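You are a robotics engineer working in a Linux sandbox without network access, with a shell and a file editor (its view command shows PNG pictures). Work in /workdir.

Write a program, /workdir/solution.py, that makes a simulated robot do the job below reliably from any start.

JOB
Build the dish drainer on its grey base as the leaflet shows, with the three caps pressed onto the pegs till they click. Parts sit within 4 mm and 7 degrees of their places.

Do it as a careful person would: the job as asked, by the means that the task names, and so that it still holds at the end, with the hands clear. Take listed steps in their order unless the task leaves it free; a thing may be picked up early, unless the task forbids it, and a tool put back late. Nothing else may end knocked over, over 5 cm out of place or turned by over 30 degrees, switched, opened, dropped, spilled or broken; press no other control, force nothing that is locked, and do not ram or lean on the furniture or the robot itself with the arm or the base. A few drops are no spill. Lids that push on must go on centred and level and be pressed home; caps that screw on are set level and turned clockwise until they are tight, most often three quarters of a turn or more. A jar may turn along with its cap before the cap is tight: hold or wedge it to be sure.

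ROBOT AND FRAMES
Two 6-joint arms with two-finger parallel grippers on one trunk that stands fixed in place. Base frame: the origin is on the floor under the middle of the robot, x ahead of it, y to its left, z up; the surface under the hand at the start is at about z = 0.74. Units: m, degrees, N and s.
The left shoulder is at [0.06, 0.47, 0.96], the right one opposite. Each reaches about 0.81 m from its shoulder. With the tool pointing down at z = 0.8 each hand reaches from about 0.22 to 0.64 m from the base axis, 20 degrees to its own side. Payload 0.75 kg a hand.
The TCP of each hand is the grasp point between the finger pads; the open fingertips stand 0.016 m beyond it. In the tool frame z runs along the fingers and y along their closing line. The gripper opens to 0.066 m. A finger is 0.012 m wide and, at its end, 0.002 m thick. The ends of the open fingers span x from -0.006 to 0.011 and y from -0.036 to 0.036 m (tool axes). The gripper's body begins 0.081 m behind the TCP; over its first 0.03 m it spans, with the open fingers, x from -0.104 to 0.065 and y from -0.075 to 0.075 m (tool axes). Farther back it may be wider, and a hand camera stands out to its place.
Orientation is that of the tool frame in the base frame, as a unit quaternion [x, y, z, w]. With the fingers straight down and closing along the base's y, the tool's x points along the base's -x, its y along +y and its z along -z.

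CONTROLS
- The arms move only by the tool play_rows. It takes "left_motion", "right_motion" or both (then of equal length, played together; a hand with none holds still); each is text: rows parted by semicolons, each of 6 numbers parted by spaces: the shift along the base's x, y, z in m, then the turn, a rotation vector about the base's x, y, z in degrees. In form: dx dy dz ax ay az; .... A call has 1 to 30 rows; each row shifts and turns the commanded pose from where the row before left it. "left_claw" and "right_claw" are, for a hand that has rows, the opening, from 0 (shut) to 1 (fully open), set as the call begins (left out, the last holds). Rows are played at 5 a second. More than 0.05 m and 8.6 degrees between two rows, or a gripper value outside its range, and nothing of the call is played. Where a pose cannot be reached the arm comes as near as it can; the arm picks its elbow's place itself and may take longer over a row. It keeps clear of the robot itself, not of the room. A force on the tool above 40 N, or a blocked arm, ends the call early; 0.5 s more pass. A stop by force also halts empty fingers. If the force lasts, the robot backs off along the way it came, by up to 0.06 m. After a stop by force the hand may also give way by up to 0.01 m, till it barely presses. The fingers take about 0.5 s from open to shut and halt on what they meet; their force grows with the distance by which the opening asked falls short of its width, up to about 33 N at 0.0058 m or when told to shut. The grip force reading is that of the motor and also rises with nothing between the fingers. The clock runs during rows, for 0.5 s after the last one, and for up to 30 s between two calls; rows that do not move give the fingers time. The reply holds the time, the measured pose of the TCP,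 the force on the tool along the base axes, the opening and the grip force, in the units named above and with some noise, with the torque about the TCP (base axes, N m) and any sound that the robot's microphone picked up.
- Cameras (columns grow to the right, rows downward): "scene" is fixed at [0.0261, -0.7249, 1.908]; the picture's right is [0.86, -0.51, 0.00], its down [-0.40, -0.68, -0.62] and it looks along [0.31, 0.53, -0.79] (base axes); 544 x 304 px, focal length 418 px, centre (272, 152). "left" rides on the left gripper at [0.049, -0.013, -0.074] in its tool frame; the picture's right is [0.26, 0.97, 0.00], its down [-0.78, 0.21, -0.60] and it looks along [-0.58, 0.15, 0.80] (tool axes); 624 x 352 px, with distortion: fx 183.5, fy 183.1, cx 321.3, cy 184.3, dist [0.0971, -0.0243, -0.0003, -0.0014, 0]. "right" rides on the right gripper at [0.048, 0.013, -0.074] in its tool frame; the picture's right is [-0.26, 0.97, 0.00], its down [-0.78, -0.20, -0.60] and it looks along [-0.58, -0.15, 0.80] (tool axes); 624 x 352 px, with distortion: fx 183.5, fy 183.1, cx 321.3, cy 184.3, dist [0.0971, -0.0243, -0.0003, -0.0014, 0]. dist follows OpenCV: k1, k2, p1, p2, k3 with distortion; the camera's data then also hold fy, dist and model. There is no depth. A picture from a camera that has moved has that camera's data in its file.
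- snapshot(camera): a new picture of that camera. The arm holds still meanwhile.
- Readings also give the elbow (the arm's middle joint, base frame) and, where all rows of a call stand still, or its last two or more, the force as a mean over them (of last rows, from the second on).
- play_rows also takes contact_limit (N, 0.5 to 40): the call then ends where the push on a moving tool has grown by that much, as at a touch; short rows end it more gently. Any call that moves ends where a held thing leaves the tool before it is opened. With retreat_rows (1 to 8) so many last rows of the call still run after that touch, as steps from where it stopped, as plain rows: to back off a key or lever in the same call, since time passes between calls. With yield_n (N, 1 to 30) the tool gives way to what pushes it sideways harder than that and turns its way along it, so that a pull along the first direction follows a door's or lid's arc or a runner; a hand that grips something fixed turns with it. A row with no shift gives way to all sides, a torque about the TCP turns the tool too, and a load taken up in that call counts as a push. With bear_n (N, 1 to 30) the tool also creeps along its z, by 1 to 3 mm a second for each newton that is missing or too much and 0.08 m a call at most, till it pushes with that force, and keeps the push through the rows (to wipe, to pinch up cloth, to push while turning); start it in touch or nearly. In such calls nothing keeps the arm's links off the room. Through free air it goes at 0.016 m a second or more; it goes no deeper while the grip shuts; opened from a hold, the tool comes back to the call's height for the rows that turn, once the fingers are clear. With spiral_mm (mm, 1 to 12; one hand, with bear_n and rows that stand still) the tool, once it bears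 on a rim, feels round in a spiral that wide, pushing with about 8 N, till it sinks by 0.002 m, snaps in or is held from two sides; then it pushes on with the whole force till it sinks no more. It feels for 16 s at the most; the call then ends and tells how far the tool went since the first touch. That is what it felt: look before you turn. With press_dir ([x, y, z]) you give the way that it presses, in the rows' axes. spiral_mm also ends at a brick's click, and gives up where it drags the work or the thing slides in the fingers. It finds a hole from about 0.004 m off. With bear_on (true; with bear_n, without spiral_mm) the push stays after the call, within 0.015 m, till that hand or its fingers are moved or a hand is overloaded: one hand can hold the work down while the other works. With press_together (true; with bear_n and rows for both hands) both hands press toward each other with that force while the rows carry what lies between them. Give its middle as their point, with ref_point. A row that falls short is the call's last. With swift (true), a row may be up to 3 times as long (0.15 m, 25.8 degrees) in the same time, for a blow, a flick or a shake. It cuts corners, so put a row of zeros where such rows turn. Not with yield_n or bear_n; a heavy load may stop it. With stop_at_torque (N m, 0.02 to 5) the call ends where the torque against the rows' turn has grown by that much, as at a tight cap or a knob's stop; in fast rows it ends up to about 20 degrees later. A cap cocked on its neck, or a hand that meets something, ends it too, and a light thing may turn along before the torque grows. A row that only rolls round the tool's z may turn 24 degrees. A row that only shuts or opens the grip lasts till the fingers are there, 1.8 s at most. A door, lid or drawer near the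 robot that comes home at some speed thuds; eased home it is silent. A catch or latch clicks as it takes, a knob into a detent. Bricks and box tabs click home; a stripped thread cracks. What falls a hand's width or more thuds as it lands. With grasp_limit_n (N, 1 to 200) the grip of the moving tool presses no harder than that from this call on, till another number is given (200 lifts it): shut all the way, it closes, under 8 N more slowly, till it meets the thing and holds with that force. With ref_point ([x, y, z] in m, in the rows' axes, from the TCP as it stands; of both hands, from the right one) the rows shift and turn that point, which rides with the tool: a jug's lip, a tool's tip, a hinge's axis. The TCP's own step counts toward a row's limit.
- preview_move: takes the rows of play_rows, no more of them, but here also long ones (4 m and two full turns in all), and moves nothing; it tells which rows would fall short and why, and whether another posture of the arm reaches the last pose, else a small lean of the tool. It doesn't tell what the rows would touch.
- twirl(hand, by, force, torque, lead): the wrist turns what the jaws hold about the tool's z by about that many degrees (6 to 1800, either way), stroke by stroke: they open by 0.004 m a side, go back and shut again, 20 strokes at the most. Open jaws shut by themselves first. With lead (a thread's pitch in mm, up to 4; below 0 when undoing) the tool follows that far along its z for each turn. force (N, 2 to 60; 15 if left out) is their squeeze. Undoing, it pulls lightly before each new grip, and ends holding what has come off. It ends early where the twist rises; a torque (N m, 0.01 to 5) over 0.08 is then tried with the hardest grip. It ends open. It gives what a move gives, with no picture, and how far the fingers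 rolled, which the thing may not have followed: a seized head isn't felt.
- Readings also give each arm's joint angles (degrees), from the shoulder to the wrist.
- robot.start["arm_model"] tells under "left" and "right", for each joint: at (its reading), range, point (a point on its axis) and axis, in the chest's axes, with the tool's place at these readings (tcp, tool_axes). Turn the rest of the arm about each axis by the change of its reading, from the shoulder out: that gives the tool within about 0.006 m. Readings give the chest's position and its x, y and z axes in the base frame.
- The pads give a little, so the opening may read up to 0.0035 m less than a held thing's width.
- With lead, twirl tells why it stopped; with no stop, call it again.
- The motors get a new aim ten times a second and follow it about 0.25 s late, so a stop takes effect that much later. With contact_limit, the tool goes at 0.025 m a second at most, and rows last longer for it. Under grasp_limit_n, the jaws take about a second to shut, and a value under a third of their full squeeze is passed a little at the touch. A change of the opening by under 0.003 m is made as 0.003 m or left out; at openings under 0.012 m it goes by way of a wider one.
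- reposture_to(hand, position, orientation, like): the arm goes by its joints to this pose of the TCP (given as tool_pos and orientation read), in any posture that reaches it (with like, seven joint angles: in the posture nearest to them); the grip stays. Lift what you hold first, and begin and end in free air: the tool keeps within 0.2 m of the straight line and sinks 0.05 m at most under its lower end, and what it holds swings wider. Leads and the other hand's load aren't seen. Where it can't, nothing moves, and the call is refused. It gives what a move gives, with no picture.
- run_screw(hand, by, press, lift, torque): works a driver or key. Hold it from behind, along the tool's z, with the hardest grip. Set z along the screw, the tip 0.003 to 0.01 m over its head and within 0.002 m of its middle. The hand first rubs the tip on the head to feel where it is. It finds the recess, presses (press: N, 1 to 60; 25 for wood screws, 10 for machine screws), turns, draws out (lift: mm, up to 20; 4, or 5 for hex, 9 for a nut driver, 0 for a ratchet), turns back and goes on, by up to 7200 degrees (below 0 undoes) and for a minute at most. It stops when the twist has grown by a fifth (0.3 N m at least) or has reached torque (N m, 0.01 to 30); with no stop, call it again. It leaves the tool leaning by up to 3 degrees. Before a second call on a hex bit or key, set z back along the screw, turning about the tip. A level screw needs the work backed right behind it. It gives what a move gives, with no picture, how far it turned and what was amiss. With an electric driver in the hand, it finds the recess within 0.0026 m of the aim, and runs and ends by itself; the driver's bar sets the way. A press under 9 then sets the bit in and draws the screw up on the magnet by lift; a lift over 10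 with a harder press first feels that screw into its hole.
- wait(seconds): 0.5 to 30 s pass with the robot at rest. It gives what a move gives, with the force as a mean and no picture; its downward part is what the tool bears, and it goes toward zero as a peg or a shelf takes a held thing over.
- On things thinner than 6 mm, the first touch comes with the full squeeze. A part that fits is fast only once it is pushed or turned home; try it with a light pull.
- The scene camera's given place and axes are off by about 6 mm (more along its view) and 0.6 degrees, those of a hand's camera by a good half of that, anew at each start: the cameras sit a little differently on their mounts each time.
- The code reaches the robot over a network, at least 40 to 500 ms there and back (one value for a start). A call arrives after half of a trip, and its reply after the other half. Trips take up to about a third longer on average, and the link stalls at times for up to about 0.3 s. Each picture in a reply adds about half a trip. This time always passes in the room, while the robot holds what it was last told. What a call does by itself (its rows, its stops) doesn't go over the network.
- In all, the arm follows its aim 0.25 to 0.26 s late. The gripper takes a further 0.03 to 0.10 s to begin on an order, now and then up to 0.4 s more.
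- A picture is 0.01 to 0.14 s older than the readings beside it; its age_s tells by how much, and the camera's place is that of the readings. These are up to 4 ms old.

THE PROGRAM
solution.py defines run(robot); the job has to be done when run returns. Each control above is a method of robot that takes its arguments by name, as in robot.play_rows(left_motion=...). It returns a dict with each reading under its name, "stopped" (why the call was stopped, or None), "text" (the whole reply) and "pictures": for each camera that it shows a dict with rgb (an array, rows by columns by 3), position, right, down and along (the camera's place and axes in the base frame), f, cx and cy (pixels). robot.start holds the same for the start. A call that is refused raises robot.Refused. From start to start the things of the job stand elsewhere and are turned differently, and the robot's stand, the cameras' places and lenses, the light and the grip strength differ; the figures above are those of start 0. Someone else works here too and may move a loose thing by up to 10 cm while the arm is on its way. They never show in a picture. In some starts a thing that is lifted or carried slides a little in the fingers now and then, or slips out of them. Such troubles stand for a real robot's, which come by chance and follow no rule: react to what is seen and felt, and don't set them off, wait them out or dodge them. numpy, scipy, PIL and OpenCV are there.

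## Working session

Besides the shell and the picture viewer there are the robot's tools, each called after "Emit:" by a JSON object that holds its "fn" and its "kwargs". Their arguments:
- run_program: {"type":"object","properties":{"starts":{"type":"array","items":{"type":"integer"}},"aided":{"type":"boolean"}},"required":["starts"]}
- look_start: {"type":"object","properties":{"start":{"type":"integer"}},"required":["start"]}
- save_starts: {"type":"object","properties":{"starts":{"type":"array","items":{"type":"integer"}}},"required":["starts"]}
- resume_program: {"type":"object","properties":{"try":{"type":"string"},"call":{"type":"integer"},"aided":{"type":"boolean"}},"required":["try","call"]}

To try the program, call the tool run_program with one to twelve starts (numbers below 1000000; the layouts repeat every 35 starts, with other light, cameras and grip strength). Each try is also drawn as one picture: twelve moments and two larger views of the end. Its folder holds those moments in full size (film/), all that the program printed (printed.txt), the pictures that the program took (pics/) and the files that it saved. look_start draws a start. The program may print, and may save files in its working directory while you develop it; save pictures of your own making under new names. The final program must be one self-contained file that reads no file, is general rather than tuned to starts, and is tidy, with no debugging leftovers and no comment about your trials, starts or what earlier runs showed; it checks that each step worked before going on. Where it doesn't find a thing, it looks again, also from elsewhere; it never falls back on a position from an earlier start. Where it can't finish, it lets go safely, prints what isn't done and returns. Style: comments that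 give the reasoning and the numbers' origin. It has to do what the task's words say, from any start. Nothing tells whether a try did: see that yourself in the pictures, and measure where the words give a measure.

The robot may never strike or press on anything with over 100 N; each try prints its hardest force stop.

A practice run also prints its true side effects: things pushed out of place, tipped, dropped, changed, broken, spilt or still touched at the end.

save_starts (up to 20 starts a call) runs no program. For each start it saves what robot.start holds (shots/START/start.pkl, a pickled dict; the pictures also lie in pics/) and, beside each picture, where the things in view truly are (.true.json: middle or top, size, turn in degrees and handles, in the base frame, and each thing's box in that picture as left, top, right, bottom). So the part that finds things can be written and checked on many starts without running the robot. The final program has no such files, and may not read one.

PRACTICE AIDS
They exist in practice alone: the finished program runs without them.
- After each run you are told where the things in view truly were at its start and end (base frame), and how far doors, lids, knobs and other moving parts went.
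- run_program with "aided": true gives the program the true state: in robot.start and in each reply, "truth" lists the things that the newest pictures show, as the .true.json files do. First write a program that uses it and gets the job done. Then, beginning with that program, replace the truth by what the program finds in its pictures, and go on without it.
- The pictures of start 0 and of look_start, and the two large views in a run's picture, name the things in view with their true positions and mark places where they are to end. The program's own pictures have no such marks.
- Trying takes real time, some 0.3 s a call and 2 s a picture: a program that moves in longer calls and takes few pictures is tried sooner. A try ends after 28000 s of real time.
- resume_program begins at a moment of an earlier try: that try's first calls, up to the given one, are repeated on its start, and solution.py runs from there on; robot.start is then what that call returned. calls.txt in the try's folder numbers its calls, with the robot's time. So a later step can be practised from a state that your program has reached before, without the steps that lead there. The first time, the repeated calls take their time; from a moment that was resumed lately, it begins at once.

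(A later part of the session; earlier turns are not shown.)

```bash
cd /workdir; wc -l src/*.py dev/*.py; cat src/m_job.py
```

```text
    80 src/a_geom.py
   225 src/b_shapes.py
    91 src/c_picture.py
   185 src/d_fit.py
    61 src/e_kin.py
   343 src/f_world.py
   154 src/g_arm.py
   214 src/h_find.py
   157 src/i_plan.py
   192 src/j_scene.py
   207 src/k_moves.py
   536 src/m_job.py
     6 dev/build.py
    58 dev/drop.py
    12 dev/e1.py
    20 dev/e2.py
     3 dev/ed.py
    93 dev/harness.py
     3 dev/lay.py
     1 dev/main.py
    39 dev/replay.py
    84 dev/x.py
  2764 total


# ----------------------------------------------------------------------------
# The job
# ----------------------------------------------------------------------------
class Trouble(Exception):
    """A step did not work; the job goes on from what is known now."""


class GiveUp(Exception):
    """There is nothing left to try."""


def absent(shown, fitting, pixels, coloured):
    """Whether a thing's edges and its colour together say that it is not there."""
    return shown > 6 and fitting < 0.35 and coloured < 0.7 or pixels > 150 and coloured < 0.35 and (shown < 6 or fitting < 0.6)


def between_fingers(arm, body):
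    """The pads give by up to 3.5 mm."""
    return -0.0055 < arm.gap - KINDS[body.kind].width < 0.004


class Job:
    def __init__(self, robot):
        self.scene = Scene()
        self.arms = self.scene.hands = {name: Arm(self.scene, name, robot) for name in HANDS}
        self.load = dict.fromkeys(self.arms.values())
        self.sweeps, self.tray_set = 0, False

    # ---- getting about ----
    def travel(self, arm, T, margin=0.022):
        for other in self.arms.values():
            if other is not arm:
                self.park(other)
        self.fly(arm, T, margin)

    def fly(self, arm, T, margin=0.022):
        """Up, across at the lowest height that clears everything, and down."""
        A, body = arm.tool_at(arm.q), self.load[arm]
        obstacles = self.scene.obstacles(body)
        hull = None if body is None else load_hull(body.shape, body.T)
        gap = arm.claw * FULL_GAP if body is None else arm.gap
        # Tall things that are lost are most likely still standing near by.
        lowest = max(min(A[2, 3], T[2, 3]), 0.9 if self.scene.missing() else 0)
        for z in np.arange(lowest, max(lowest + 0.001, 1.09), 0.015):
            top = [arm.pull_in(shift(0, 0, max(z - P[2, 3], 0)) @ P) for P in (A, T)]
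            path = arm.across(*top)
            if obstacles.clearance(top[:1] + path, gap, hull) > margin:
                break
        if z > A[2, 3] + 0.002:
            arm.climb(A, z)
        arm.through(path)
        if z > T[2, 3] + 0.002:
            arm.climb(T, T[2, 3], z)

    def park(self, arm):
        T = pose(pointing(), SHOULDER[arm.name] * (1, 1.1, 1) + (0.2, 0, 0.07))
        if arm.miss(T) > 0.05:
            self.fly(arm, T, 0.04)

    def view(self, arm, target, yaw, distance=0.36):
        """Takes a picture with the target 8 degrees ahead of the fingers' line, the middle of what they leave free."""
        target = np.array([target[0], target[1], TABLE_Z])
        outward = unit((target - SHOULDER[arm.name]) * (1, 1, 0))
        for lean in sorted(range(-24, 41, 4), key=lambda lean: abs(lean - 1)):
            R = rot(np.cross(outward, UP) * lean * DEG) @ pointing(yaw)
            T = pose(R, target - R @ (arm.camera.T[:3, 3] + distance * unit(np.array([-0.15, 0, 1]))))
            if np.isfinite(strain(arm.name, T)):
                break
        else:
            T = arm.pull_in(pose(rot(np.cross(outward, UP) * 25 * DEG) @ pointing(yaw), target - 0.12 * outward + 0.27 * UP))
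        body = self.load[arm]
        hull = None if body is None else load_hull(body.shape, body.T)
        obstacles = self.scene.obstacles(body)
        for _ in range(8):
            if obstacles.clearance([T], arm.gap, hull) > 0.03:
                break
            T = arm.pull_in(shift(0, 0, 0.015) @ T)
        self.travel(arm, T, 0.03)
        return arm.look()

    # ---- seeing ----
    def sweep(self):
        """Sideways views each cover a strip across the table, forward ones a strip along it.
        Each further sweep looks from other places."""
        scene, pictures = self.scene, []
        middle = scene.tray.T[:2, 3] if scene.tray.T[0, 3] else np.array([0.47, 0.05])
        off = 0.06 * np.sqrt(self.sweeps) * heading(2.4 * self.sweeps + 0.8)[:2]
        self.sweeps += 1
        for arm, side in zip(self.arms.values(), (1, -1)):
            if self.load[arm] is None and any(self.load.values()):
                continue
            for ahead, aside, yaw in ((0, 0, -80), (0, 0.05, -25), (-0.15, 0.14, -10), (0, 0.29, -80), (0, 0.52, -70), (0.03, 0.38, 0)):
                pictures.append(self.view(arm, middle + off + (ahead, side * aside), side * yaw))
                if len(pictures) == 1 and scene.tray not in scene.bodies:
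                    score, T = find(scene, pictures, "tray", AREA, count=1)[0]
                    middle = T[:2, 3] if score > 0.6 else middle
        return pictures

    def survey(self):
        """Finds the parts and the arms' errors together."""
        scene, pictures = self.scene, []
        for arm in self.arms.values():
            self.park(arm)
        fresh = scene.save()
        for _ in range(3):
            pictures = pictures[-12:] + self.sweep()
            scene.restore(fresh)
            for arm in self.arms.values():
                share = scene.fit_mount(arm, [picture for picture in pictures if picture.hand is arm])
                log("mount %.2f" % share)  #dev
            for picture in pictures:
                scene.pose_hands(picture)
                scene.prepare(picture)
            before = scene.save()
            align(scene, pictures, Plane((0.15, -0.7), (0.8, 0.8), 0.007))
            scene.find_parts(pictures)
            scene.refit(pictures, before, scene.prior)
            if not scene.missing():
                return scene.bound_table()
        raise Trouble("not found: " + ", ".join(body.kind for body in scene.missing()))

    def take_in(self, picture, body=None):
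        """Fits what is near, but for things that are not where they were. Returns what shows of each."""
        scene = self.scene
        scene.pose_hands(picture)
        eye = picture.hand.camera.place()
        near = [one for one in scene.bodies if np.linalg.norm(one.place() - eye) < eye[2] - TABLE_Z + 0.17 + 0.7 * one.shape.high.max()]
        saved = scene.save()
        fits = scene.fit([picture], near, scan=True)
        for carrier in (scene.tray, scene.holder):
            # One that was pushed takes all along that is in it.
            group = [one for one in near if carrier in one.chain()]
            shown, fitting = np.array([(0, 0)] + [fits[one] for one in group]).T
            if shown.sum() > 30 and shown @ fitting < 0.55 * shown.sum():
                usual = scene.save()
                scene.restore(saved)
                scene.loosen(carrier, level(8, 3))
                loose, wide = scene.save(), scene.fit([picture], near, scan=True)
                log("   CARRIER", carrier.kind, "%.0f of %.0f -> %.0f" % (shown @ fitting, shown.sum(), sum(np.prod(wide[one]) for one in group)), (untwist(inv(usual[0][carrier][0]) @ carrier.T) * U).round(1))  #dev
                if sum(np.prod(wide[one]) for one in group) > shown @ fitting + 0.25 * shown.sum():
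                    saved, fits = loose, wide
                else:
                    scene.restore(usual)
        colours = scene.support(picture)
        odd = [one for one in near if absent(*fits[one], *colours[one])]
        note_view(self, picture.hand, picture, saved, fits, colours, odd, [body] if body else [])  #dev
        if odd:
            scene.restore(saved)
            fits.update(scene.fit([picture], [one for one in near if one not in odd], scan=True))
        for one in near:
            one.doubts = one.doubts + 1 if one in odd else one.doubts * (colours[one][0] < 150)
        return {one: (*fits.get(one, (0, 0)), *colours[one]) for one in scene.bodies}

    def see(self, arm, body, *needed):
        """Takes a picture. The body is also tried farther from where it was: it may have slid in the fingers.
        It and the other needed things have to be there. Returns the picture."""
        scene, picture = self.scene, arm.look()
        seen, held = self.take_in(picture, body), body is self.load[arm]
        for measure in (6, 18) if held else (1,):
            saved, before = scene.save(), body.world()
            if held:
                self.slacken(body, measure)
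            else:
                scene.loosen(body, level(8, 5) if abs(before[2, 3] - TABLE_Z) < 0.002 else sigma(3, 3, 4, 4, 4, 3))
            wide = scene.fit([picture], [body], scan=True)[body]
            if np.prod(wide) > 1.05 * np.prod(seen[body][:2]) + 3:
                log("   WIDE", np.round(wide, 2), (untwist(inv(saved[0][body][0]) @ body.T) * U).round(1))  #dev
                # So large a shift may be larger still, along a bar, or the fit may have taken the neighbour.
                moved = not held and np.linalg.norm(body.place() - before[:3, 3]) > 0.007
                seen[body] = (99, 0, 999, 0) if moved else (*wide, *scene.support(picture)[body])
            else:
                scene.restore(saved)
            if not absent(*seen[body]):
                break
        for one in (*needed, body):
            if absent(*seen[one]):
                if one is not self.load[arm]:
                    scene.lose(one)
                raise Trouble("the %s is not where it was" % one.kind)
        body.doubts = 0
        return picture

    def search(self):
        """Looks for what is missing, first round where it was and then over the whole table."""
        scene = self.scene
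        for body in scene.bodies:
            if body.doubts > 2 and body in scene.bodies and body not in self.load.values():
                scene.lose(body)
        for wide in (False, True, True):
            lost = [body for body in scene.missing() if body.parent is None]
            if not lost:
                return
            log("SEARCH", wide, *[(body.kind, body.place().round(3)) for body in lost])  #dev
            pictures = self.sweep() if wide else [picture for body in lost[:2] for picture in self.look_round(body.place())]
            for picture in pictures:
                self.take_in(picture)
            checkpoint(self, "search")  #dev
            for body in scene.find_parts(pictures):
                scene.settle(body)
                log("  found", body.kind, body.place().round(3), scene.spot_of(body) is not None)  #dev
        if scene.missing():
            raise Trouble("not found: " + ", ".join(body.kind for body in scene.missing()))

    def look_round(self, place):
        """Four views from different sides, by the nearer hand or by the one that is at work."""
        arm = min(self.arms.values(), key=lambda arm: np.linalg.norm(place - SHOULDER[arm.name]) - (self.load[arm] is not None))
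        azimuth = np.arctan2(*(place - SHOULDER[arm.name])[1::-1])
        return [self.view(arm, place + 0.05 * heading(azimuth + (aside * DEG)), azimuth / DEG + yaw, 0.29)
                for aside, yaw in ((180, 0), (-90, 55), (0, 0), (90, -55))]

    # ---- handling ----
    def opening(self, arm, body, hold):
        """As wide as the neighbours allow, up to 12 mm a side."""
        obstacles, width = self.scene.obstacles(body), KINDS[body.kind].width
        poses = [backed_off(arm.name, hold, way) for way in (0, 0.012, 0.025, 0.05)]
        gaps = np.minimum(width + np.array([0.024, 0.018, 0.013, 0.008]), FULL_GAP)
        return max(gaps, key=lambda gap: min(obstacles.clearance(poses, gap), (gap - width) / 2))

    def approach(self, arm, body, G):
        for way in (0.06, 0.022, 0.0):
            if np.isinf(strain(arm.name, body.world() @ G, lenient=True)):
                raise Trouble("the %s is out of reach" % body.kind)
            T = backed_off(arm.name, body.world() @ G, way)
            if way > 0.05:
                self.travel(arm, T)
            else:
                arm.settle(T, 1.5 * MM)
            self.see(arm, body, *body.chain()[1:])
        if arm.miss(body.world() @ G) > 1.0 * MM:
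            arm.settle(body.world() @ G, 1.0 * MM)

    def pick(self, arm, body, G):
        scene = self.scene
        log("PICK", arm.name, body.kind, body.place().round(3), describe(arm, body.world() @ G))  #dev
        arm.claw = self.opening(arm, body, body.world() @ G) / FULL_GAP
        self.approach(arm, body, G)
        claw = arm.claw
        arm.grip(0)
        log("  shut", arm.gap, (untwist(inv(arm.tool.T) @ body.world() @ G) * U).round(1))  #dev
        if not between_fingers(arm, body):
            arm.grip(claw * FULL_GAP)
            body.failures += 1
            scene.lose(body)
            raise Trouble("the %s is not between the fingers" % body.kind)
        # The pads centre the part and square it up, but for a hoop's roll about its sleeve.
        T = twist(untwist(inv(arm.tool.T) @ body.world() @ G) * (1, 0, 1, body.kind == "hoop", 1, 0)) @ inv(G)
        scene.vacate(body)
        scene.put(body, T, sigma(0.7, 0.3, 0.7, 1.0 if body.kind in ("hoop", "cap") else 0.4, 1.5, 0.4), arm.tool, inv(T))
        self.load[arm] = body
        self.disturb(arm)
        A = arm.tool.T
        arm.through([shift(0, 0, up) @ A for up in np.linspace(0.004, 0.028, 7)])
        self.see_held(arm)

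    def see_held(self, arm, *needed):
        if not between_fingers(arm, self.load[arm]):
            raise Trouble("the %s has slipped out" % self.load[arm].kind)
        return self.see(arm, self.load[arm], *needed)

    def disturb(self, arm):
        """Whatever stands near the fingers may have been nudged."""
        for body in self.scene.bodies:
            if body.parent is None and distance_to(body.shape, body.T, arm.tool.place()) < 0.03:
                self.scene.loosen(body, sigma(0.4, 0.4, 0, 0, 0, 0.15))

    def slacken(self, body, measure=1.0):
        """A held part may have turned or slid between the pads."""
        roll = 1.0 if body.kind in ("hoop", "cap") else 0.2
        self.scene.loosen(body, sigma(0.5, 0.15, 0.5, roll, 1.5, 0.2) * measure, axes=inv(body.T))

    def show(self, arm, body, picture, hover):
        """Steel mirrors wood, and pine is lost before pine: holds the part before a plain ground near by."""
        scene, feet = self.scene, KINDS[body.kind].feet
        if scene.doubt(body, feet) < 0.5 * MM:
            return False
        obstacles, hull = scene.obstacles(body), load_hull(body.shape, body.T)
        ways = np.array([(*(radius * heading(angle))[:2], up) for radius, up in ((0.022, 0), (0.04, 0.01), (0.07, 0.03), (0.12, 0.09))
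                         for angle in np.arange(10) * 36 * DEG])
        options = [(scene.doubt(body, feet, scene.foresee(picture, body, T)) + np.linalg.norm(way) / 700, T)
                   for way in ways for T in [shift(*way) @ hover]
                   if np.isfinite(strain(arm.name, T)) and obstacles.clearance([T], arm.gap, hull) > 0.008]
        shown = False
        for expected, T in sorted(options, key=lambda option: option[0])[:2]:
            if scene.doubt(body, feet) > max(0.5 * MM, 1.2 * expected):
                self.fly(arm, T, 0.008)
                self.see_held(arm)
                log("  show", (T - hover)[:3, 3].round(3), "%.2f %.2f" % (expected / MM, scene.doubt(body, feet) / MM))  #dev
                shown = True
        return shown

    def place(self, arm, body, spot):
        scene, kind = self.scene, spot.kind
        turn, dither = self.best_turn(arm, body, spot), np.eye(4)
        needed = [seat.body for seat in spot.supports] + [spot.parent] * (spot.parent is not None)

        def aim(height):
            return arm.pull_in(shift(0, 0, height) @ spot.goal() @ dither @ turn @ inv(body.T), 0.012)

        def error():
            """The part's origin from its goal, in the base frame."""
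            return body.place() - spot.goal()[:3, 3]

        def wide_of_aim():
            """How far the worse foot is from over its place."""
            return np.linalg.norm((apply(body.world(), kind.feet) - apply(spot.goal() @ dither @ turn, kind.feet))[:, :2], axis=1).max()

        log("PLACE", arm.name, body.kind, spot.goal()[:3, 3].round(3), describe(arm, aim(0)))  #dev
        self.travel(arm, arm.pull_in(aim(spot.entry + 0.03)))
        for attempt in range(9):
            self.slacken(body, 0.5 if attempt == 0 else 1.0)
            picture = self.see_held(arm, *needed)
            for _ in range(2):
                if spot.entry and self.show(arm, body, picture, aim(spot.entry + 0.02)):
                    self.fly(arm, aim(spot.entry + 0.022), 0.008)
                arm.line(aim(spot.entry + 0.013))
                doubt = scene.doubt(body, kind.feet)
                self.see_held(arm, *needed)
                if scene.doubt(body, kind.feet) <= doubt:
                    break
            if not spot.entry:
                break
            # After three misses the aim itself may be off, so the tries wander outward on a sunflower's spiral.
            dither = shift(*0.7 * MM * np.sqrt(max(attempt - 2, 0)) * heading(2.4 * attempt))
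            for again in range(4):
                if again:
                    arm.line(aim(spot.entry + 0.012))
                for height in (0.007, 0.003):
                    arm.line(aim(spot.entry + height))
                if wide_of_aim() < (0.9 + 0.25 * again) * MM:
                    break
            e0 = error(), wide_of_aim() / MM, again  #dev
            inside = False
            for depth in (0.004, 0.010):
                arm.line(aim(max(spot.entry - depth, -0.001)), 0.002, learn=False)
                log("  plunge", (e0[0] / MM).round(1), "%.1f %d" % e0[1:], (error() / MM).round(1), "F", arm.force, "sd", relative_spread(scene, arm, body, spot), arm.heard)  #dev
                inside = error()[2] < spot.entry - 0.55 * depth
                if not inside or body.kind == "cap":
                    break
            dither = np.eye(4)
            if inside and self.push_home(arm, body, aim, error):
                break
            A = arm.tool.T
            arm.line(shift(0, 0, spot.entry + 0.008 - error()[2]) @ A, 0.004, learn=False)
            arm.line(aim(spot.entry + 0.025))
        else:
            spot.failures += 1
            raise Trouble("the %s does not go in" % body.kind)
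        if not spot.entry:
            self.lower(arm, aim, error)
        self.release(arm, body, spot)

    def lower(self, arm, aim, error):
        for over in (0.001, 0.003, 0.005):
            arm.line(aim(-over), 0.003, learn=False)
            log("  down", (error() / MM).round(1), "F", arm.force)  #dev
            if error()[2] < 0.8 * MM:
                break

    def push_home(self, arm, body, aim, error):
        """The hand also goes down where the part stands on the rim and slides in the fingers, so this is looked at."""
        if body.kind == "cap":
            return self.press(arm, aim, error)
        self.lower(arm, aim, error)
        self.slacken(body)
        self.see_held(arm)
        log("  home", (error() / MM).round(1))  #dev
        return error()[2] < 5 * MM

    def best_turn(self, arm, body, spot):
        """The part may lie otherwise in the fingers than was planned."""
        site = Site(spot.kind, spot.goal(), self.scene.obstacles(body), spot.kind.care, grasps=inv(body.T)[None], margin=-0.002)
        turn = site.best_turn(HANDS.index(arm.name))
        if turn is None:
            spot.failures += 1
            raise Trouble("no room to set the %s as it is held" % body.kind)
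        return turn

    def press(self, arm, aim, error):
        """A push bends the soft arm outward unless each joint is given its share of it beforehand."""
        off = np.zeros(3)
        for force in range(4, 37, 3):
            off[:2] -= 0.4 * error()[:2]
            T = shift(*off) @ aim(error()[2] - 1.5 * MM)
            arm.follow([arm.angles_for(T, arm.q)], 1, False, np.array([0, 0, -force, 0, 0, 0]))
            log("  press", force, (error() / MM).round(1), "F", arm.force, arm.heard)  #dev
            if "snap" in arm.heard:
                break
        clicked = "snap" in arm.heard
        arm.line(shift(0, 0, 0.001) @ arm.tool.T, learn=False)
        return clicked

    def release(self, arm, body, spot):
        scene = self.scene
        arm.line(arm.tool.T, learn=False)
        hold = arm.tool.T
        arm.grip(self.opening(arm, body, hold))
        self.load[arm] = None
        goal = spot.goal()
        scene.put(body, goal if spot.parent is None else inv(spot.parent.world()) @ goal, sigma(1.2, 1.2, 1.5, 1, 1, 1), spot.parent)
        self.disturb(arm)
        arm.through([backed_off(arm.name, hold, way) for way in (0.006, 0.014, 0.025, 0.04)])
        self.see(arm, body)
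        log("  END", (untwist(inv(spot.goal()) @ body.world()) * U).round(1))  #dev
        scene.settle(body)
        body.failures = 0
        if spot.entry and spot.body is not body:
            spot.failures += 1
            raise Trouble("the %s is not home" % body.kind)

    def carry(self, body, legs):
        for hand, G, spot in legs:
            arm = self.arms[hand]
            self.pick(arm, body, G)
            self.place(arm, body, spot)

    def tow(self, way):
        scene, tray = self.scene, self.scene.tray
        _, hand, G = best_tow(scene, way)
        if hand is None:
            return
        arm = self.arms[hand]
        log("TOW", hand, way.round(3), describe(arm, tray.T @ G))  #dev
        arm.claw = 0.018 / FULL_GAP
        self.approach(arm, tray, G)
        arm.grip(0)
        if not 0.001 < arm.gap < 0.006:
            raise Trouble("the tray's rim is not between the fingers")
        A = arm.tool.T
        try:
            for _ in range(2):
                arm.line(shift(*way) @ A, 0.008, learn=False)
        finally:
            scene.put(tray, shift(*(arm.tool.T - A)[:2, 3]) @ tray.T, level(3, 3), axes=flat(*G[:2, 3], 0))
        hold = arm.tool.T
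        arm.grip(0.018)
        arm.through([backed_off(hand, hold, up) for up in (0.01, 0.025, 0.05, 0.08)])
        self.see(arm, tray)
        log("  tray at", tray.T[:2, 3].round(3), yaw_of(tray.T) / DEG)  #dev

    # ---- the steps ----
    def set_tray(self):
        scene = self.scene
        way, turn = plan_tray(scene)
        if turn:
            scene.turn_round(scene.tray)
        if way.any():
            for body in in_the_way(scene, way):
                leg = best_aside(scene, body, way)
                if leg is None:
                    body.failures += 1
                    raise Trouble("no room to put the %s aside" % body.kind)
                self.carry(body, [leg])
            self.tow(way)
        self.tray_set = True

    def build(self):
        for name, seats in self.scene.seats.items():
            while any(seat.body is None for seat in seats):
                checkpoint(self, name)  #dev
                body, legs = next_route(self.scene, name)
                if not legs:
                    raise GiveUp("no way to the seat of a " + name)
                self.carry(body, legs)
                self.search()

    def inspect(self):
        """Each part has to show in its seat, in views from both sides."""
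        scene = self.scene
        seated = [seat.body for seats in scene.seats.values() for seat in seats]
        views = [self.take_in(self.view(arm, scene.tray.place(), yaw, 0.33))
                 for arm, yaws in zip(self.arms.values(), ((-20, -80), (20, 80))) for yaw in yaws]
        for body in seated:
            pixels, coloured = np.array([view[body][2:] for view in views]).T
            if pixels.sum() > 60 and pixels @ coloured < 0.5 * pixels.sum():
                scene.lose(body)
        if scene.missing():
            raise Trouble("not in its seat: " + ", ".join(body.kind for body in scene.missing()))

    def recover(self):
        """Frees the hands, finds what is missing and puts down what is still held."""
        for arm, body in self.load.items():
            if body is not None and not between_fingers(arm, body):
                self.scene.lose(body)
                self.load[arm] = body = None
            if arm.tool.T[2, 3] < 0.92:
                if body is None and arm.claw == 0:
                    arm.grip(arm.gap + 0.008)
                A = arm.tool.T
                arm.through([backed_off(arm.name, A, way) if body is None else arm.pull_in(shift(0, 0, way) @ A)
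                             for way in (0.006, 0.014, 0.025, 0.04)])
        self.search()
        for arm, body in self.load.items():
            if body is not None:
                spot = best_stop(self.scene, arm.name, body)
                if spot is None:
                    raise GiveUp("no place for the " + body.kind)
                self.place(arm, body, spot)

    def work(self):
        if self.scene.table is None:
            self.survey()
            checkpoint(self, "survey")  #dev
        self.search()
        if not self.tray_set:
            self.set_tray()
        self.build()
        self.inspect()

    def run(self):
        for troubles in range(25):
            try:
                if troubles:
                    self.recover()
                self.work()
                break
            except (Trouble, Stopped) as trouble:
                log("TROUBLE", trouble)  #dev
                checkpoint(self, "trouble")  #dev
                if str(trouble).startswith("not found"):
                    break
            except GiveUp as reason:
                log("GIVEUP", reason)  #dev
                print("Giving up:", reason)
                break
        for arm in self.arms.values():
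            if self.load[arm] is None:
                self.park(arm)

    def resume(self):  #dev
        if getattr(self, "mark", "") in ("trouble", "search"):  #dev
            try: self.recover()  #dev
            except (Trouble, Stopped) as trouble:  #dev
                log("TROUBLE", trouble); self.recover()  #dev
        self.run()  #dev
```

```bash
cd /workdir; cat src/a_geom.py src/b_shapes.py src/c_picture.py
```

```text
import functools
import itertools

import cv2
import numpy as np
from scipy import ndimage
from scipy.optimize import linear_sum_assignment
from scipy.spatial import ConvexHull
from scipy.spatial.transform import Rotation

MM = 0.001
DEG = np.pi / 180
UP = np.array([0.0, 0.0, 1.0])
HANDS = ("left", "right")


# ----------------------------------------------------------------------------
# Poses are 4 x 4 matrices; a twist is (shift, rotation vector).
# ----------------------------------------------------------------------------
def pose(R=None, t=(0, 0, 0)):
    T = np.eye(4)
    if R is not None:
        T[:3, :3] = R
    T[:3, 3] = t
    return T


def shift(x=0.0, y=0.0, z=0.0):
    return pose(None, (x, y, z))


def rot(vector):
    return cv2.Rodrigues(np.asarray(vector, float))[0]


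def rotvec(R):
    return Rotation.from_matrix(R[:3, :3]).as_rotvec()


def flat(x, y, yaw, z=0.0):
    """A level pose."""
    return pose(rot([0, 0, yaw]), (x, y, z))


def yaw_of(T):
    return np.arctan2(T[1, 0], T[0, 0])


def inv(T):
    return pose(T[:3, :3].T, -T[:3, :3].T @ T[:3, 3])


def twist(xi):
    return pose(rot(xi[3:]), xi[:3])


def untwist(T):
    return np.r_[T[:3, 3], rotvec(T)]


def apply(T, points):
    return np.asarray(points, float) @ T[:3, :3].T + T[:3, 3]


def unit(v):
    return v / (np.linalg.norm(v, axis=-1, keepdims=True) + 1e-12)


def wrap(angle, period=2 * np.pi):
    return (angle + period / 2) % period - period / 2


def heading(angle):
    return np.stack([np.cos(angle), np.sin(angle), 0.0 * angle], -1)


def pointing(yaw=0.0, tilt=0.0, roll=0.0):
    """A tool that points down with its camera at the back. 'tilt' swings its tips forward about their closing
    line, 'roll' swings them to the left, and 'yaw' then turns it all about the upright. In degrees."""
    return rot(UP * yaw * DEG) @ rot([roll * DEG, 0, 0]) @ rot([0, -tilt * DEG, 0]) @ np.diag([-1.0, 1, -1])


# ----------------------------------------------------------------------------
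# The parts. Each has its origin in the middle of its underside, z up and x
# along its length. The sizes were measured in close pictures of the parts.
# ----------------------------------------------------------------------------
TABLE, PINE, WALNUT, GREY, TEAL, GLOSS, STEEL, HOLE, RIDGE, WIRE = range(10)

DIM = dict(TRAY_L=325, TRAY_W=227.2, TRAY_H=19.8, TRAY_WALL=3, TRAY_FLOOR=6,
           POCKET_X=120, POCKET_W=25.1, POCKET_Y=102.7, POCKET_Y0=83, POCKET_H=14,
           BEARER_L=200, BEARER_W=20, BEARER_H=26, BN_X=76, BN_W=23.4, BN_D=8,
           RAIL_L=300, RAIL_W=22, RAIL_H=28, RN_X=120, RN_W=20.8, RN_D=7,
           HOOP_PITCH=48, HOOP_HOLE=3.1, PEG_X0=-96, PEG_PITCH=60, PEG_HOLE=7.3, PIN_X=108, PIN_R=3.7, PIN_H=15,
           HOLDER_L=219.3, HOLDER_W=164.5, HOLDER_H=23.7, HOLDER_HOOP_Y=28, HOLDER_PEG_Y=-65, HOLDER_PITCH=44, HOLDER_PEG_PITCH=66,
           HOOP_SPAN=76, HOOP_H=91.5, WIRE_R=3.0, BEND_R=18, SLEEVE_R=6.4, SLEEVE_L=31,
           PEG_R=7, PEG_H=109.5, TIP_R=4.5, TIP_H=12, CAP_R=8.9, CAP_H=17.6, CAP_TOP=6.3, CAP_SIDE=14.5, CUP_R=27, CUP_H=88.3, LIP_R=27.5, LIP_Z=86.8)


class Shape:
    """Solids that hide what lies behind them, and the edges that show in a picture."""

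    def __init__(self):
        self.boxes, self.rods, self.balls, self.edges = [], [], [], []

    def line(self, a, b, kind=-1, spacing=2.5 * MM):
        a, b = np.array(a, float), np.array(b, float)
        n = max(2, int(np.linalg.norm(b - a) / spacing))
        s = (np.arange(n)[:, None] + 0.5) / n
        self.edges.append((a + s * (b - a), np.tile(unit(b - a), (n, 1)), kind, np.linalg.norm(b - a) / n))

    @staticmethod
    def circle(centre, radius, axis):
        """Points and tangents, counter-clockwise about the axis."""
        n = max(16, int(2 * np.pi * radius / (2.5 * MM)))
        u = unit(np.cross(axis, [0.1, 1.0, 0.05]))
        v = np.cross(axis, u)
        a = np.arange(n)[:, None] * 2 * np.pi / n
        return centre + radius * (np.cos(a) * u + np.sin(a) * v), np.cos(a) * v - np.sin(a) * u

    def ring(self, centre, radius, kind=-1, axis=UP):
        P, D = self.circle(centre, radius, axis)
        self.edges.append((P, D, kind, 2 * np.pi * radius / len(P)))

    def rod(self, a, b, radius, material, ends=(True, True)):
        a, b = np.array(a, float), np.array(b, float)
        self.rods.append((a, b, radius, material))
        for end, wanted in zip((a, b), ends):
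            if wanted:
                self.ring(end, radius, axis=unit(b - a))

    def bar(self, length, width, height, material, notches=(), notch_width=0.0, notch_z=(0.0, 0.0)):
        """A bar with notches cut across its top or its underside."""
        on_top = notch_z[0] > 0
        xs = [-length / 2] + [x + s * notch_width / 2 for x in notches for s in (-1, 1)] + [length / 2]
        cut, rim, back = (notch_z[0], height, 0.0) if on_top else (notch_z[1], 0.0, height)
        profile = [(-length / 2, back)]
        for i, (x0, x1) in enumerate(zip(xs, xs[1:])):
            z = cut if i % 2 else rim
            profile += [(x0, z), (x1, z)]
            if i % 2 == 0:
                self.boxes.append(((x0, -width / 2, 0.0), (x1, width / 2, height), material))
        if notches:
            self.boxes.append(((xs[0], -width / 2, min(cut, back)), (xs[-1], width / 2, max(cut, back)), material))
        profile.append((length / 2, back))
        for (x0, z0), (x1, z1) in zip(profile, profile[1:] + profile[:1]):
            self.line((x0, -width / 2, z0), (x0, width / 2, z0))
            for y in (-width / 2, width / 2):
                self.line((x0, y, z0), (x1, y, z1))

    def done(self):
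        self.P, self.D = (np.vstack([e[i] for e in self.edges]) for i in (0, 1))
        self.kind, self.step = (np.concatenate([np.full(len(e[0]), e[i]) for e in self.edges]) for i in (2, 3))
        self.group = np.concatenate([np.full(len(e[0]), i) for i, e in enumerate(self.edges)])
        corners = [np.array(c) for b in self.boxes for c in b[:2]]
        corners += [end + s * r[2] for r in self.rods for end in r[:2] for s in (-1, 1)]
        self.low, self.high = np.min(corners, 0), np.max(corners, 0)
        self.material = (self.boxes + self.rods)[0][-1]
        self.holes = np.array([e[0].mean(0) for e in self.edges if e[2] == HOLE]).reshape(-1, 3)
        # What the hand has to stay clear of, as balls: points on the boxes' edges, and the rods.
        balls = [np.c_[e[0][::2], np.zeros(len(e[0][::2]))] for e in self.edges if e[2] != HOLE and self.boxes]
        for a, b, radius, _ in self.rods:
            if radius < 0.02:
                balls.append(np.linspace(np.r_[a, radius], np.r_[b, radius], 2 + int(np.linalg.norm(b - a) / 0.006)))
            else:
                balls += [np.c_[P, np.zeros(len(P))] for c in np.linspace(a, b, 9) for P in [self.circle(c, radius, UP)[0][::3]]]
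        self.bulk = np.vstack(balls)
        return self

    def skin(self):
        """Some sixty points all over the main material, 1 mm deep."""
        random, points = np.random.default_rng(0), []
        for eye in unit(random.normal(size=(20, 3))):
            rays = random.uniform(self.low, self.high, (300, 3)) - eye
            depth, material = self.cast(eye, rays, MM)
            points += [eye + rays[i] * depth[i] for i in np.flatnonzero(material == self.material)[:3]]
        return np.array(points)

    def contour(self, eye):
        """Edge points with tangent, kind, spacing and the number of their edge. Rods add their two outlines,
        but wires their middle line: a wire mirrors its surroundings, and only both edges together tell it."""
        out = [(self.P, self.D, self.kind, self.step, self.group)]
        for i, (a, b, radius, material) in enumerate(self.rods):
            axis, length = unit(b - a), np.linalg.norm(b - a)
            away = (eye - a) - ((eye - a) @ axis) * axis
            c = radius / max(np.linalg.norm(away), 1e-9)
            if c < 0.95:
                n = max(2, int(length / (2.5 * MM)))
                middle = a + (np.arange(n)[:, None] + 0.5) / n * (b - a)
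                across = np.sqrt(1 - c * c) * np.cross(axis, unit(away))
                sides = [unit(away)] if material == STEEL else [c * unit(away) + across, c * unit(away) - across]
                for k, side in enumerate(sides):
                    out.append((middle + radius * side, np.tile(axis, (n, 1)), np.full(n, WIRE if material == STEEL else -1),
                                np.full(n, length / n), np.full(n, len(self.edges) + 2 * i + k)))
        for i, (centre, radius) in enumerate(self.balls):
            P, D = self.circle(centre, radius, unit(eye - centre))
            P, D = P[P[:, 2] < centre[2]], D[P[:, 2] < centre[2]]
            out.append((P, D, np.full(len(P), -1), np.full(len(P), 0.4 * radius), np.full(len(P), 900 + i)))
        return [np.concatenate(column) for column in zip(*out)]

    def cast(self, eye, rays, shrink=0.0):
        """Where each ray first meets the shape, in ray lengths, and the material there."""
        depth, material = np.full(len(rays), np.inf), np.zeros(len(rays), int)
        rays = np.where(np.abs(rays) < 1e-9, 1e-9, rays)
        near = np.flatnonzero(np.isfinite(_box_hit(eye, rays, self.low, self.high, inside=True)))
        if len(near):
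            r = rays[near]
            hits = [_box_hit(eye, r, np.add(lo, shrink), np.subtract(hi, shrink)) for lo, hi, _ in self.boxes]
            hits += [_rod_hit(eye, r, a, b, radius, shrink) for a, b, radius, _ in self.rods]
            depth[near] = np.min(hits, 0)
            material[near] = np.array([solid[-1] for solid in self.boxes + self.rods])[np.argmin(hits, 0)]
        return depth, material * np.isfinite(depth)


def _box_hit(eye, rays, low, high, inside=False):
    a, b = (low - eye) / rays, (high - eye) / rays
    enter, leave = np.minimum(a, b).max(1), np.maximum(a, b).min(1)
    return np.where((enter <= leave) & ((leave if inside else enter) > 0), enter, np.inf)


def _rod_hit(eye, rays, a, b, radius, shrink):
    axis, length = unit(b - a), np.linalg.norm(b - a)
    along, e = rays @ axis + 1e-12, (eye - a) @ axis
    r, o = rays - along[:, None] * axis, eye - a - e * axis
    A, B = (r * r).sum(1) + 1e-9, r @ o
    disc = B * B - A * (o @ o - (radius - shrink) ** 2)
    root = np.sqrt(np.maximum(disc, 0))
    c0, c1 = (shrink - e) / along, (length - shrink - e) / along
    enter = np.maximum((-B - root) / A, np.minimum(c0, c1))
    leave = np.minimum((-B + root) / A, np.maximum(c0, c1))
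    return np.where((disc > 0) & (enter <= leave) & (enter > 0), enter, np.inf)


def make_shapes(D):
    d = type("D", (), {k: v * MM for k, v in D.items()})
    S = {name: Shape() for name in ("tray", "bearer", "rail", "hoop rail", "peg rail", "holder", "hoop", "peg", "cap", "cup")}
    s = S["tray"]
    x, y = d.TRAY_L / 2, d.TRAY_W / 2
    s.boxes.append(((-x, -y, 0), (x, y, d.TRAY_FLOOR), GREY))
    for k in (-1, 1):
        xs, ys = sorted((k * x, k * (x - d.TRAY_WALL))), sorted((k * y, k * (y - d.TRAY_WALL)))
        s.boxes += [((xs[0], -y, 0), (xs[1], y, d.TRAY_H), GREY), ((-x, ys[0], 0), (x, ys[1], d.TRAY_H), GREY)]
        for z in (0.002, d.TRAY_H):     # its foot and its corners are rounded
            s.line((k * x, -y + 0.015, z), (k * x, y - 0.015, z))
            s.line((-x + 0.015, k * y, z), (x - 0.015, k * y, z))
        for m in (-1, 1):
            x0, x1 = k * d.POCKET_X - d.POCKET_W / 2, k * d.POCKET_X + d.POCKET_W / 2
            s.line((x0, m * d.POCKET_Y, d.POCKET_H), (x1, m * d.POCKET_Y, d.POCKET_H), RIDGE)
            for xx in (x0, x1):
                s.line((xx, m * d.POCKET_Y0, d.POCKET_H), (xx, m * d.POCKET_Y, d.POCKET_H), RIDGE)
    S["bearer"].bar(d.BEARER_L, d.BEARER_W, d.BEARER_H, PINE, (-d.BN_X, 0, d.BN_X), d.BN_W, (d.BEARER_H - d.BN_D, d.BEARER_H))
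    for name in ("rail", "hoop rail", "peg rail"):
        S[name].bar(d.RAIL_L, d.RAIL_W, d.RAIL_H, PINE, (-d.RN_X, d.RN_X), d.RN_W, (0, d.RN_D))
    for i in range(-2, 3):
        S["hoop rail"].ring((i * d.HOOP_PITCH, 0, d.RAIL_H), d.HOOP_HOLE, HOLE)
    for i in range(3):
        S["peg rail"].ring((d.PEG_X0 + i * d.PEG_PITCH, 0, d.RAIL_H), d.PEG_HOLE, HOLE)
    S["peg rail"].rod((d.PIN_X, 0, d.RAIL_H), (d.PIN_X, 0, d.RAIL_H + d.PIN_H), d.PIN_R, STEEL, (False, True))
    S["holder"].bar(d.HOLDER_L, d.HOLDER_W, d.HOLDER_H, WALNUT)
    s = S["hoop"]
    s.rod((-d.SLEEVE_L / 2, 0, d.HOOP_H), (d.SLEEVE_L / 2, 0, d.HOOP_H), d.SLEEVE_R, TEAL)
    for k in (-1, 1):
        x = k * d.HOOP_SPAN / 2
        bend = [(x - k * d.BEND_R * (1 - np.cos(a)), 0, d.HOOP_H - d.BEND_R * (1 - np.sin(a))) for a in np.linspace(0, np.pi / 2, 4)]
        s.rod((x, 0, d.WIRE_R), bend[0], d.WIRE_R, STEEL, (False, False))
        s.balls.append((np.array([x, 0, d.WIRE_R]), d.WIRE_R))
        for a, b in zip(bend, bend[1:] + [(k * d.SLEEVE_L / 2, 0, d.HOOP_H)]):
            s.rod(a, b, d.WIRE_R, STEEL, (False, False))
    S["peg"].rod((0, 0, 0), (0, 0, d.PEG_H - d.TIP_H), d.PEG_R, PINE)
    S["peg"].rod((0, 0, d.PEG_H - d.TIP_H), (0, 0, d.PEG_H), d.TIP_R, PINE, (False, True))
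    S["cap"].rod((0, 0, 0), (0, 0, d.CAP_SIDE), d.CAP_R, TEAL)
    S["cap"].rod((0, 0, d.CAP_SIDE), (0, 0, d.CAP_H), d.CAP_TOP, TEAL, (False, True))
    S["cup"].rod((0, 0, 0), (0, 0, d.LIP_Z), d.CUP_R, GLOSS, (True, False))
    S["cup"].rod((0, 0, d.LIP_Z), (0, 0, d.CUP_H), d.LIP_R, GLOSS)
    return {name: shape.done() for name, shape in S.items()}


SHAPES = make_shapes(DIM)
WIRE_R = DIM['WIRE_R'] * MM


class Hull:
    """A convex solid whose corners are given in mm."""

    def __init__(self, corners):
        self.corners = np.array(list(corners), float) * MM
        self.planes = np.unique(ConvexHull(self.corners).equations.round(6), axis=0)


# The finger on the tool's +y side at an opening of zero: the blade, and the bulge and root behind it.
# Triangulated from how its edges move in the hand's picture as the gripper opens.
FINGER = [[(8.3, 0, 16.4), (-1.5, 0, 16.4), (8.3, 2, 16.4), (-1.5, 2, 16.4), (19, 5, -37), (19, 25, -37),
           (-27.5, 7, -58), (-27.5, 29, -58), (17, 7, -58), (17, 29, -58)],
          [(x, y, z) for y in (6, 27) for x, z in ((19, -37), (24, -42), (26, -48), (25, -54), (21, -59), (16, -85),
                                                   (-27.5, -85), (-27.5, -58))]]
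# The three straight edges near its tip that show against the background, with the finger on their left.
FINGER_EDGES = np.array([[(8.26, 0.09, 16.39), (-1.45, -0.04, 16.22)], [(15.64, 17.55, -20), (8.26, 2.04, 16.39)],
                         [(-1.45, -0.04, 16.22), (-16.09, 3.99, -25)]]) * MM
# The gripper's body as the task gives it, drawn on to the wrist, and the camera.
PALM = [Hull(list(itertools.product((-104, 65), (-75, 75), (-81, -135))) + list(itertools.product((-35, 35), (-35, 35), (-230,)))),
        Hull(list(itertools.product((36, 66), (-28, 28), (-64, -95))))]


@functools.lru_cache(None)
def fingers(gap_mm):
    return [Hull((x, side * (y + gap_mm / 2), z) for x, y, z in corners) for side in (1, -1) for corners in FINGER]


# ----------------------------------------------------------------------------
# Pictures
# ----------------------------------------------------------------------------
def soft(x, zero, one):
    """Rises from 0 at 'zero' to 1 at 'one'."""
    return np.clip((x - zero) / (one - zero), 0, 1)


class Picture:
    """A picture with its lens, and for each material a map of how much a pixel looks like it."""
    _rays = {}

    def __init__(self, data):
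        self.rgb = np.asarray(data["rgb"], np.float32)
        self.height, self.width = self.rgb.shape[:2]
        self.focal = np.array([data["f"], data.get("fy", data["f"])])
        self.centre = np.array([data["cx"], data["cy"]])
        self.dist = np.array(data.get("dist", np.zeros(5)), float)
        axes = np.c_[data["right"], data["down"], data["along"]]
        self.given = pose(Rotation.from_matrix(axes).as_matrix(), data["position"])
        self.free = np.ones((self.height, self.width), bool)

    def project(self, X):
        """Pixels of points in the camera's frame, and which of them lie in the picture."""
        z = np.maximum(X[:, 2], 1e-4)
        x, y = X[:, 0] / z, X[:, 1] / z
        r2 = np.minimum(x * x + y * y, 4.0)     # the lens polynomial folds back beyond the corners
        k1, k2, p1, p2, k3 = self.dist
        k = 1 + r2 * (k1 + r2 * (k2 + r2 * k3))
        uv = np.c_[x * k + 2 * p1 * x * y + p2 * (r2 + 2 * x * x), y * k + p1 * (r2 + 2 * y * y) + 2 * p2 * x * y]
        uv = uv * self.focal + self.centre
        inside = (X[:, 2] > 0.01) & (r2 < 3.3) & (uv > 2).all(1) & (uv < (self.width - 3, self.height - 3)).all(1)
        return uv, inside

    def rays(self, uv):
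        """Directions in the camera's frame, with z = 1."""
        xy = target = (np.asarray(uv, float) - self.centre) / self.focal
        for _ in range(6):
            xy = xy + 0.9 * (target - (self.project(np.c_[xy, np.ones(len(xy))])[0] - self.centre) / self.focal)
        return np.c_[xy, np.ones(len(xy))]

    def coarse_rays(self):
        """The rays of every second pixel."""
        key = (self.width, self.height, *self.focal, *self.centre)
        if key not in self._rays:
            v, u = np.mgrid[0:self.height:2, 0:self.width:2]
            self._rays[key] = self.rays(np.c_[u.ravel(), v.ravel()] + 0.5).astype(np.float32)
        return self._rays[key]

    def full_size(self, coarse):
        coarse = coarse.reshape((self.height + 1) // 2, (self.width + 1) // 2)
        return cv2.resize(coarse.astype(np.uint8), (self.width, self.height), interpolation=cv2.INTER_NEAREST)

    def hide(self, hulls, camera, margin):
        """Marks what the hulls cover; 'camera' is the camera's pose in their frame."""
        rays = self.coarse_rays()
        hidden = np.zeros(len(rays), bool)
        for planes in (hull.planes for hull in hulls):
            height = (planes[:, :3] @ camera[:3, 3] + planes[:, 3]).astype(np.float32)
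            rate = (planes[:, :3] @ camera[:3, :3]).astype(np.float32) @ rays.T
            t = -height[:, None] / np.where(np.abs(rate) < 1e-9, 1e-9, rate)
            hidden |= np.where(rate < 0, t, 0).max(0) < np.where(rate < 0, np.inf, t).min(0)
        disc = cv2.getStructuringElement(cv2.MORPH_ELLIPSE, (2 * margin + 1,) * 2)
        self.free &= cv2.dilate(self.full_size(hidden), disc) == 0

    def classify(self, on_table, usual):
        """Colours are taken as logarithms against the bare table's, which removes light, shade and cast.
        Where too little of the table shows, the camera's usual white has to do."""
        self.smooth = cv2.GaussianBlur(self.rgb, (0, 0), 0.6)
        log = np.log(self.smooth + 6)
        warm, green, light = log[..., 0] - log[..., 2], log[..., 1] - (log[..., 0] + log[..., 2]) / 2, log.mean(2)
        grey = self.free & (np.abs(warm - 0.1) < 0.25) & (np.abs(green - 0.02) < 0.06) & (self.smooth.max(2) < 250)
        bare = grey & on_table
        if bare.sum() < 2000 and usual:
            self.white = np.median(usual, 0)
        else:
            bare = next(mask for mask in (bare, grey, self.free) if mask.sum() >= 300)
            bare = bare & (light >= np.percentile(light[bare], 30))
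            self.white = np.array([np.median(c[bare]) for c in (warm, green, light)])
            usual.append(self.white)
        warm, green, light = warm - self.white[0], green - self.white[1], light - self.white[2]
        brown = soft(warm, 0.15, 0.38)
        yellow = soft(green - 0.06 * warm, -0.01, 0.03)
        teal = soft(green - 0.5 * warm, 0.22, 0.42) * soft(-warm, 0.12, 0.3)
        gloss = soft(green - 0.5 * warm, 0.04, 0.14) * soft(green, 0.01, 0.05)     # the cup pales toward its outline
        self.like = {PINE: brown * yellow, TEAL: teal, GLOSS: gloss, WALNUT: brown * (1 - yellow),
                     GREY: soft(-light - 2.0 * np.minimum(warm, 0.2), 0.25, 0.6) * (1 - brown) * (1 - teal)}
        self.bare = soft(-np.abs(warm), -0.22, -0.12) * soft(-np.abs(green), -0.09, -0.05) * soft(light, -1.0, -0.7)
        self.light = light
```

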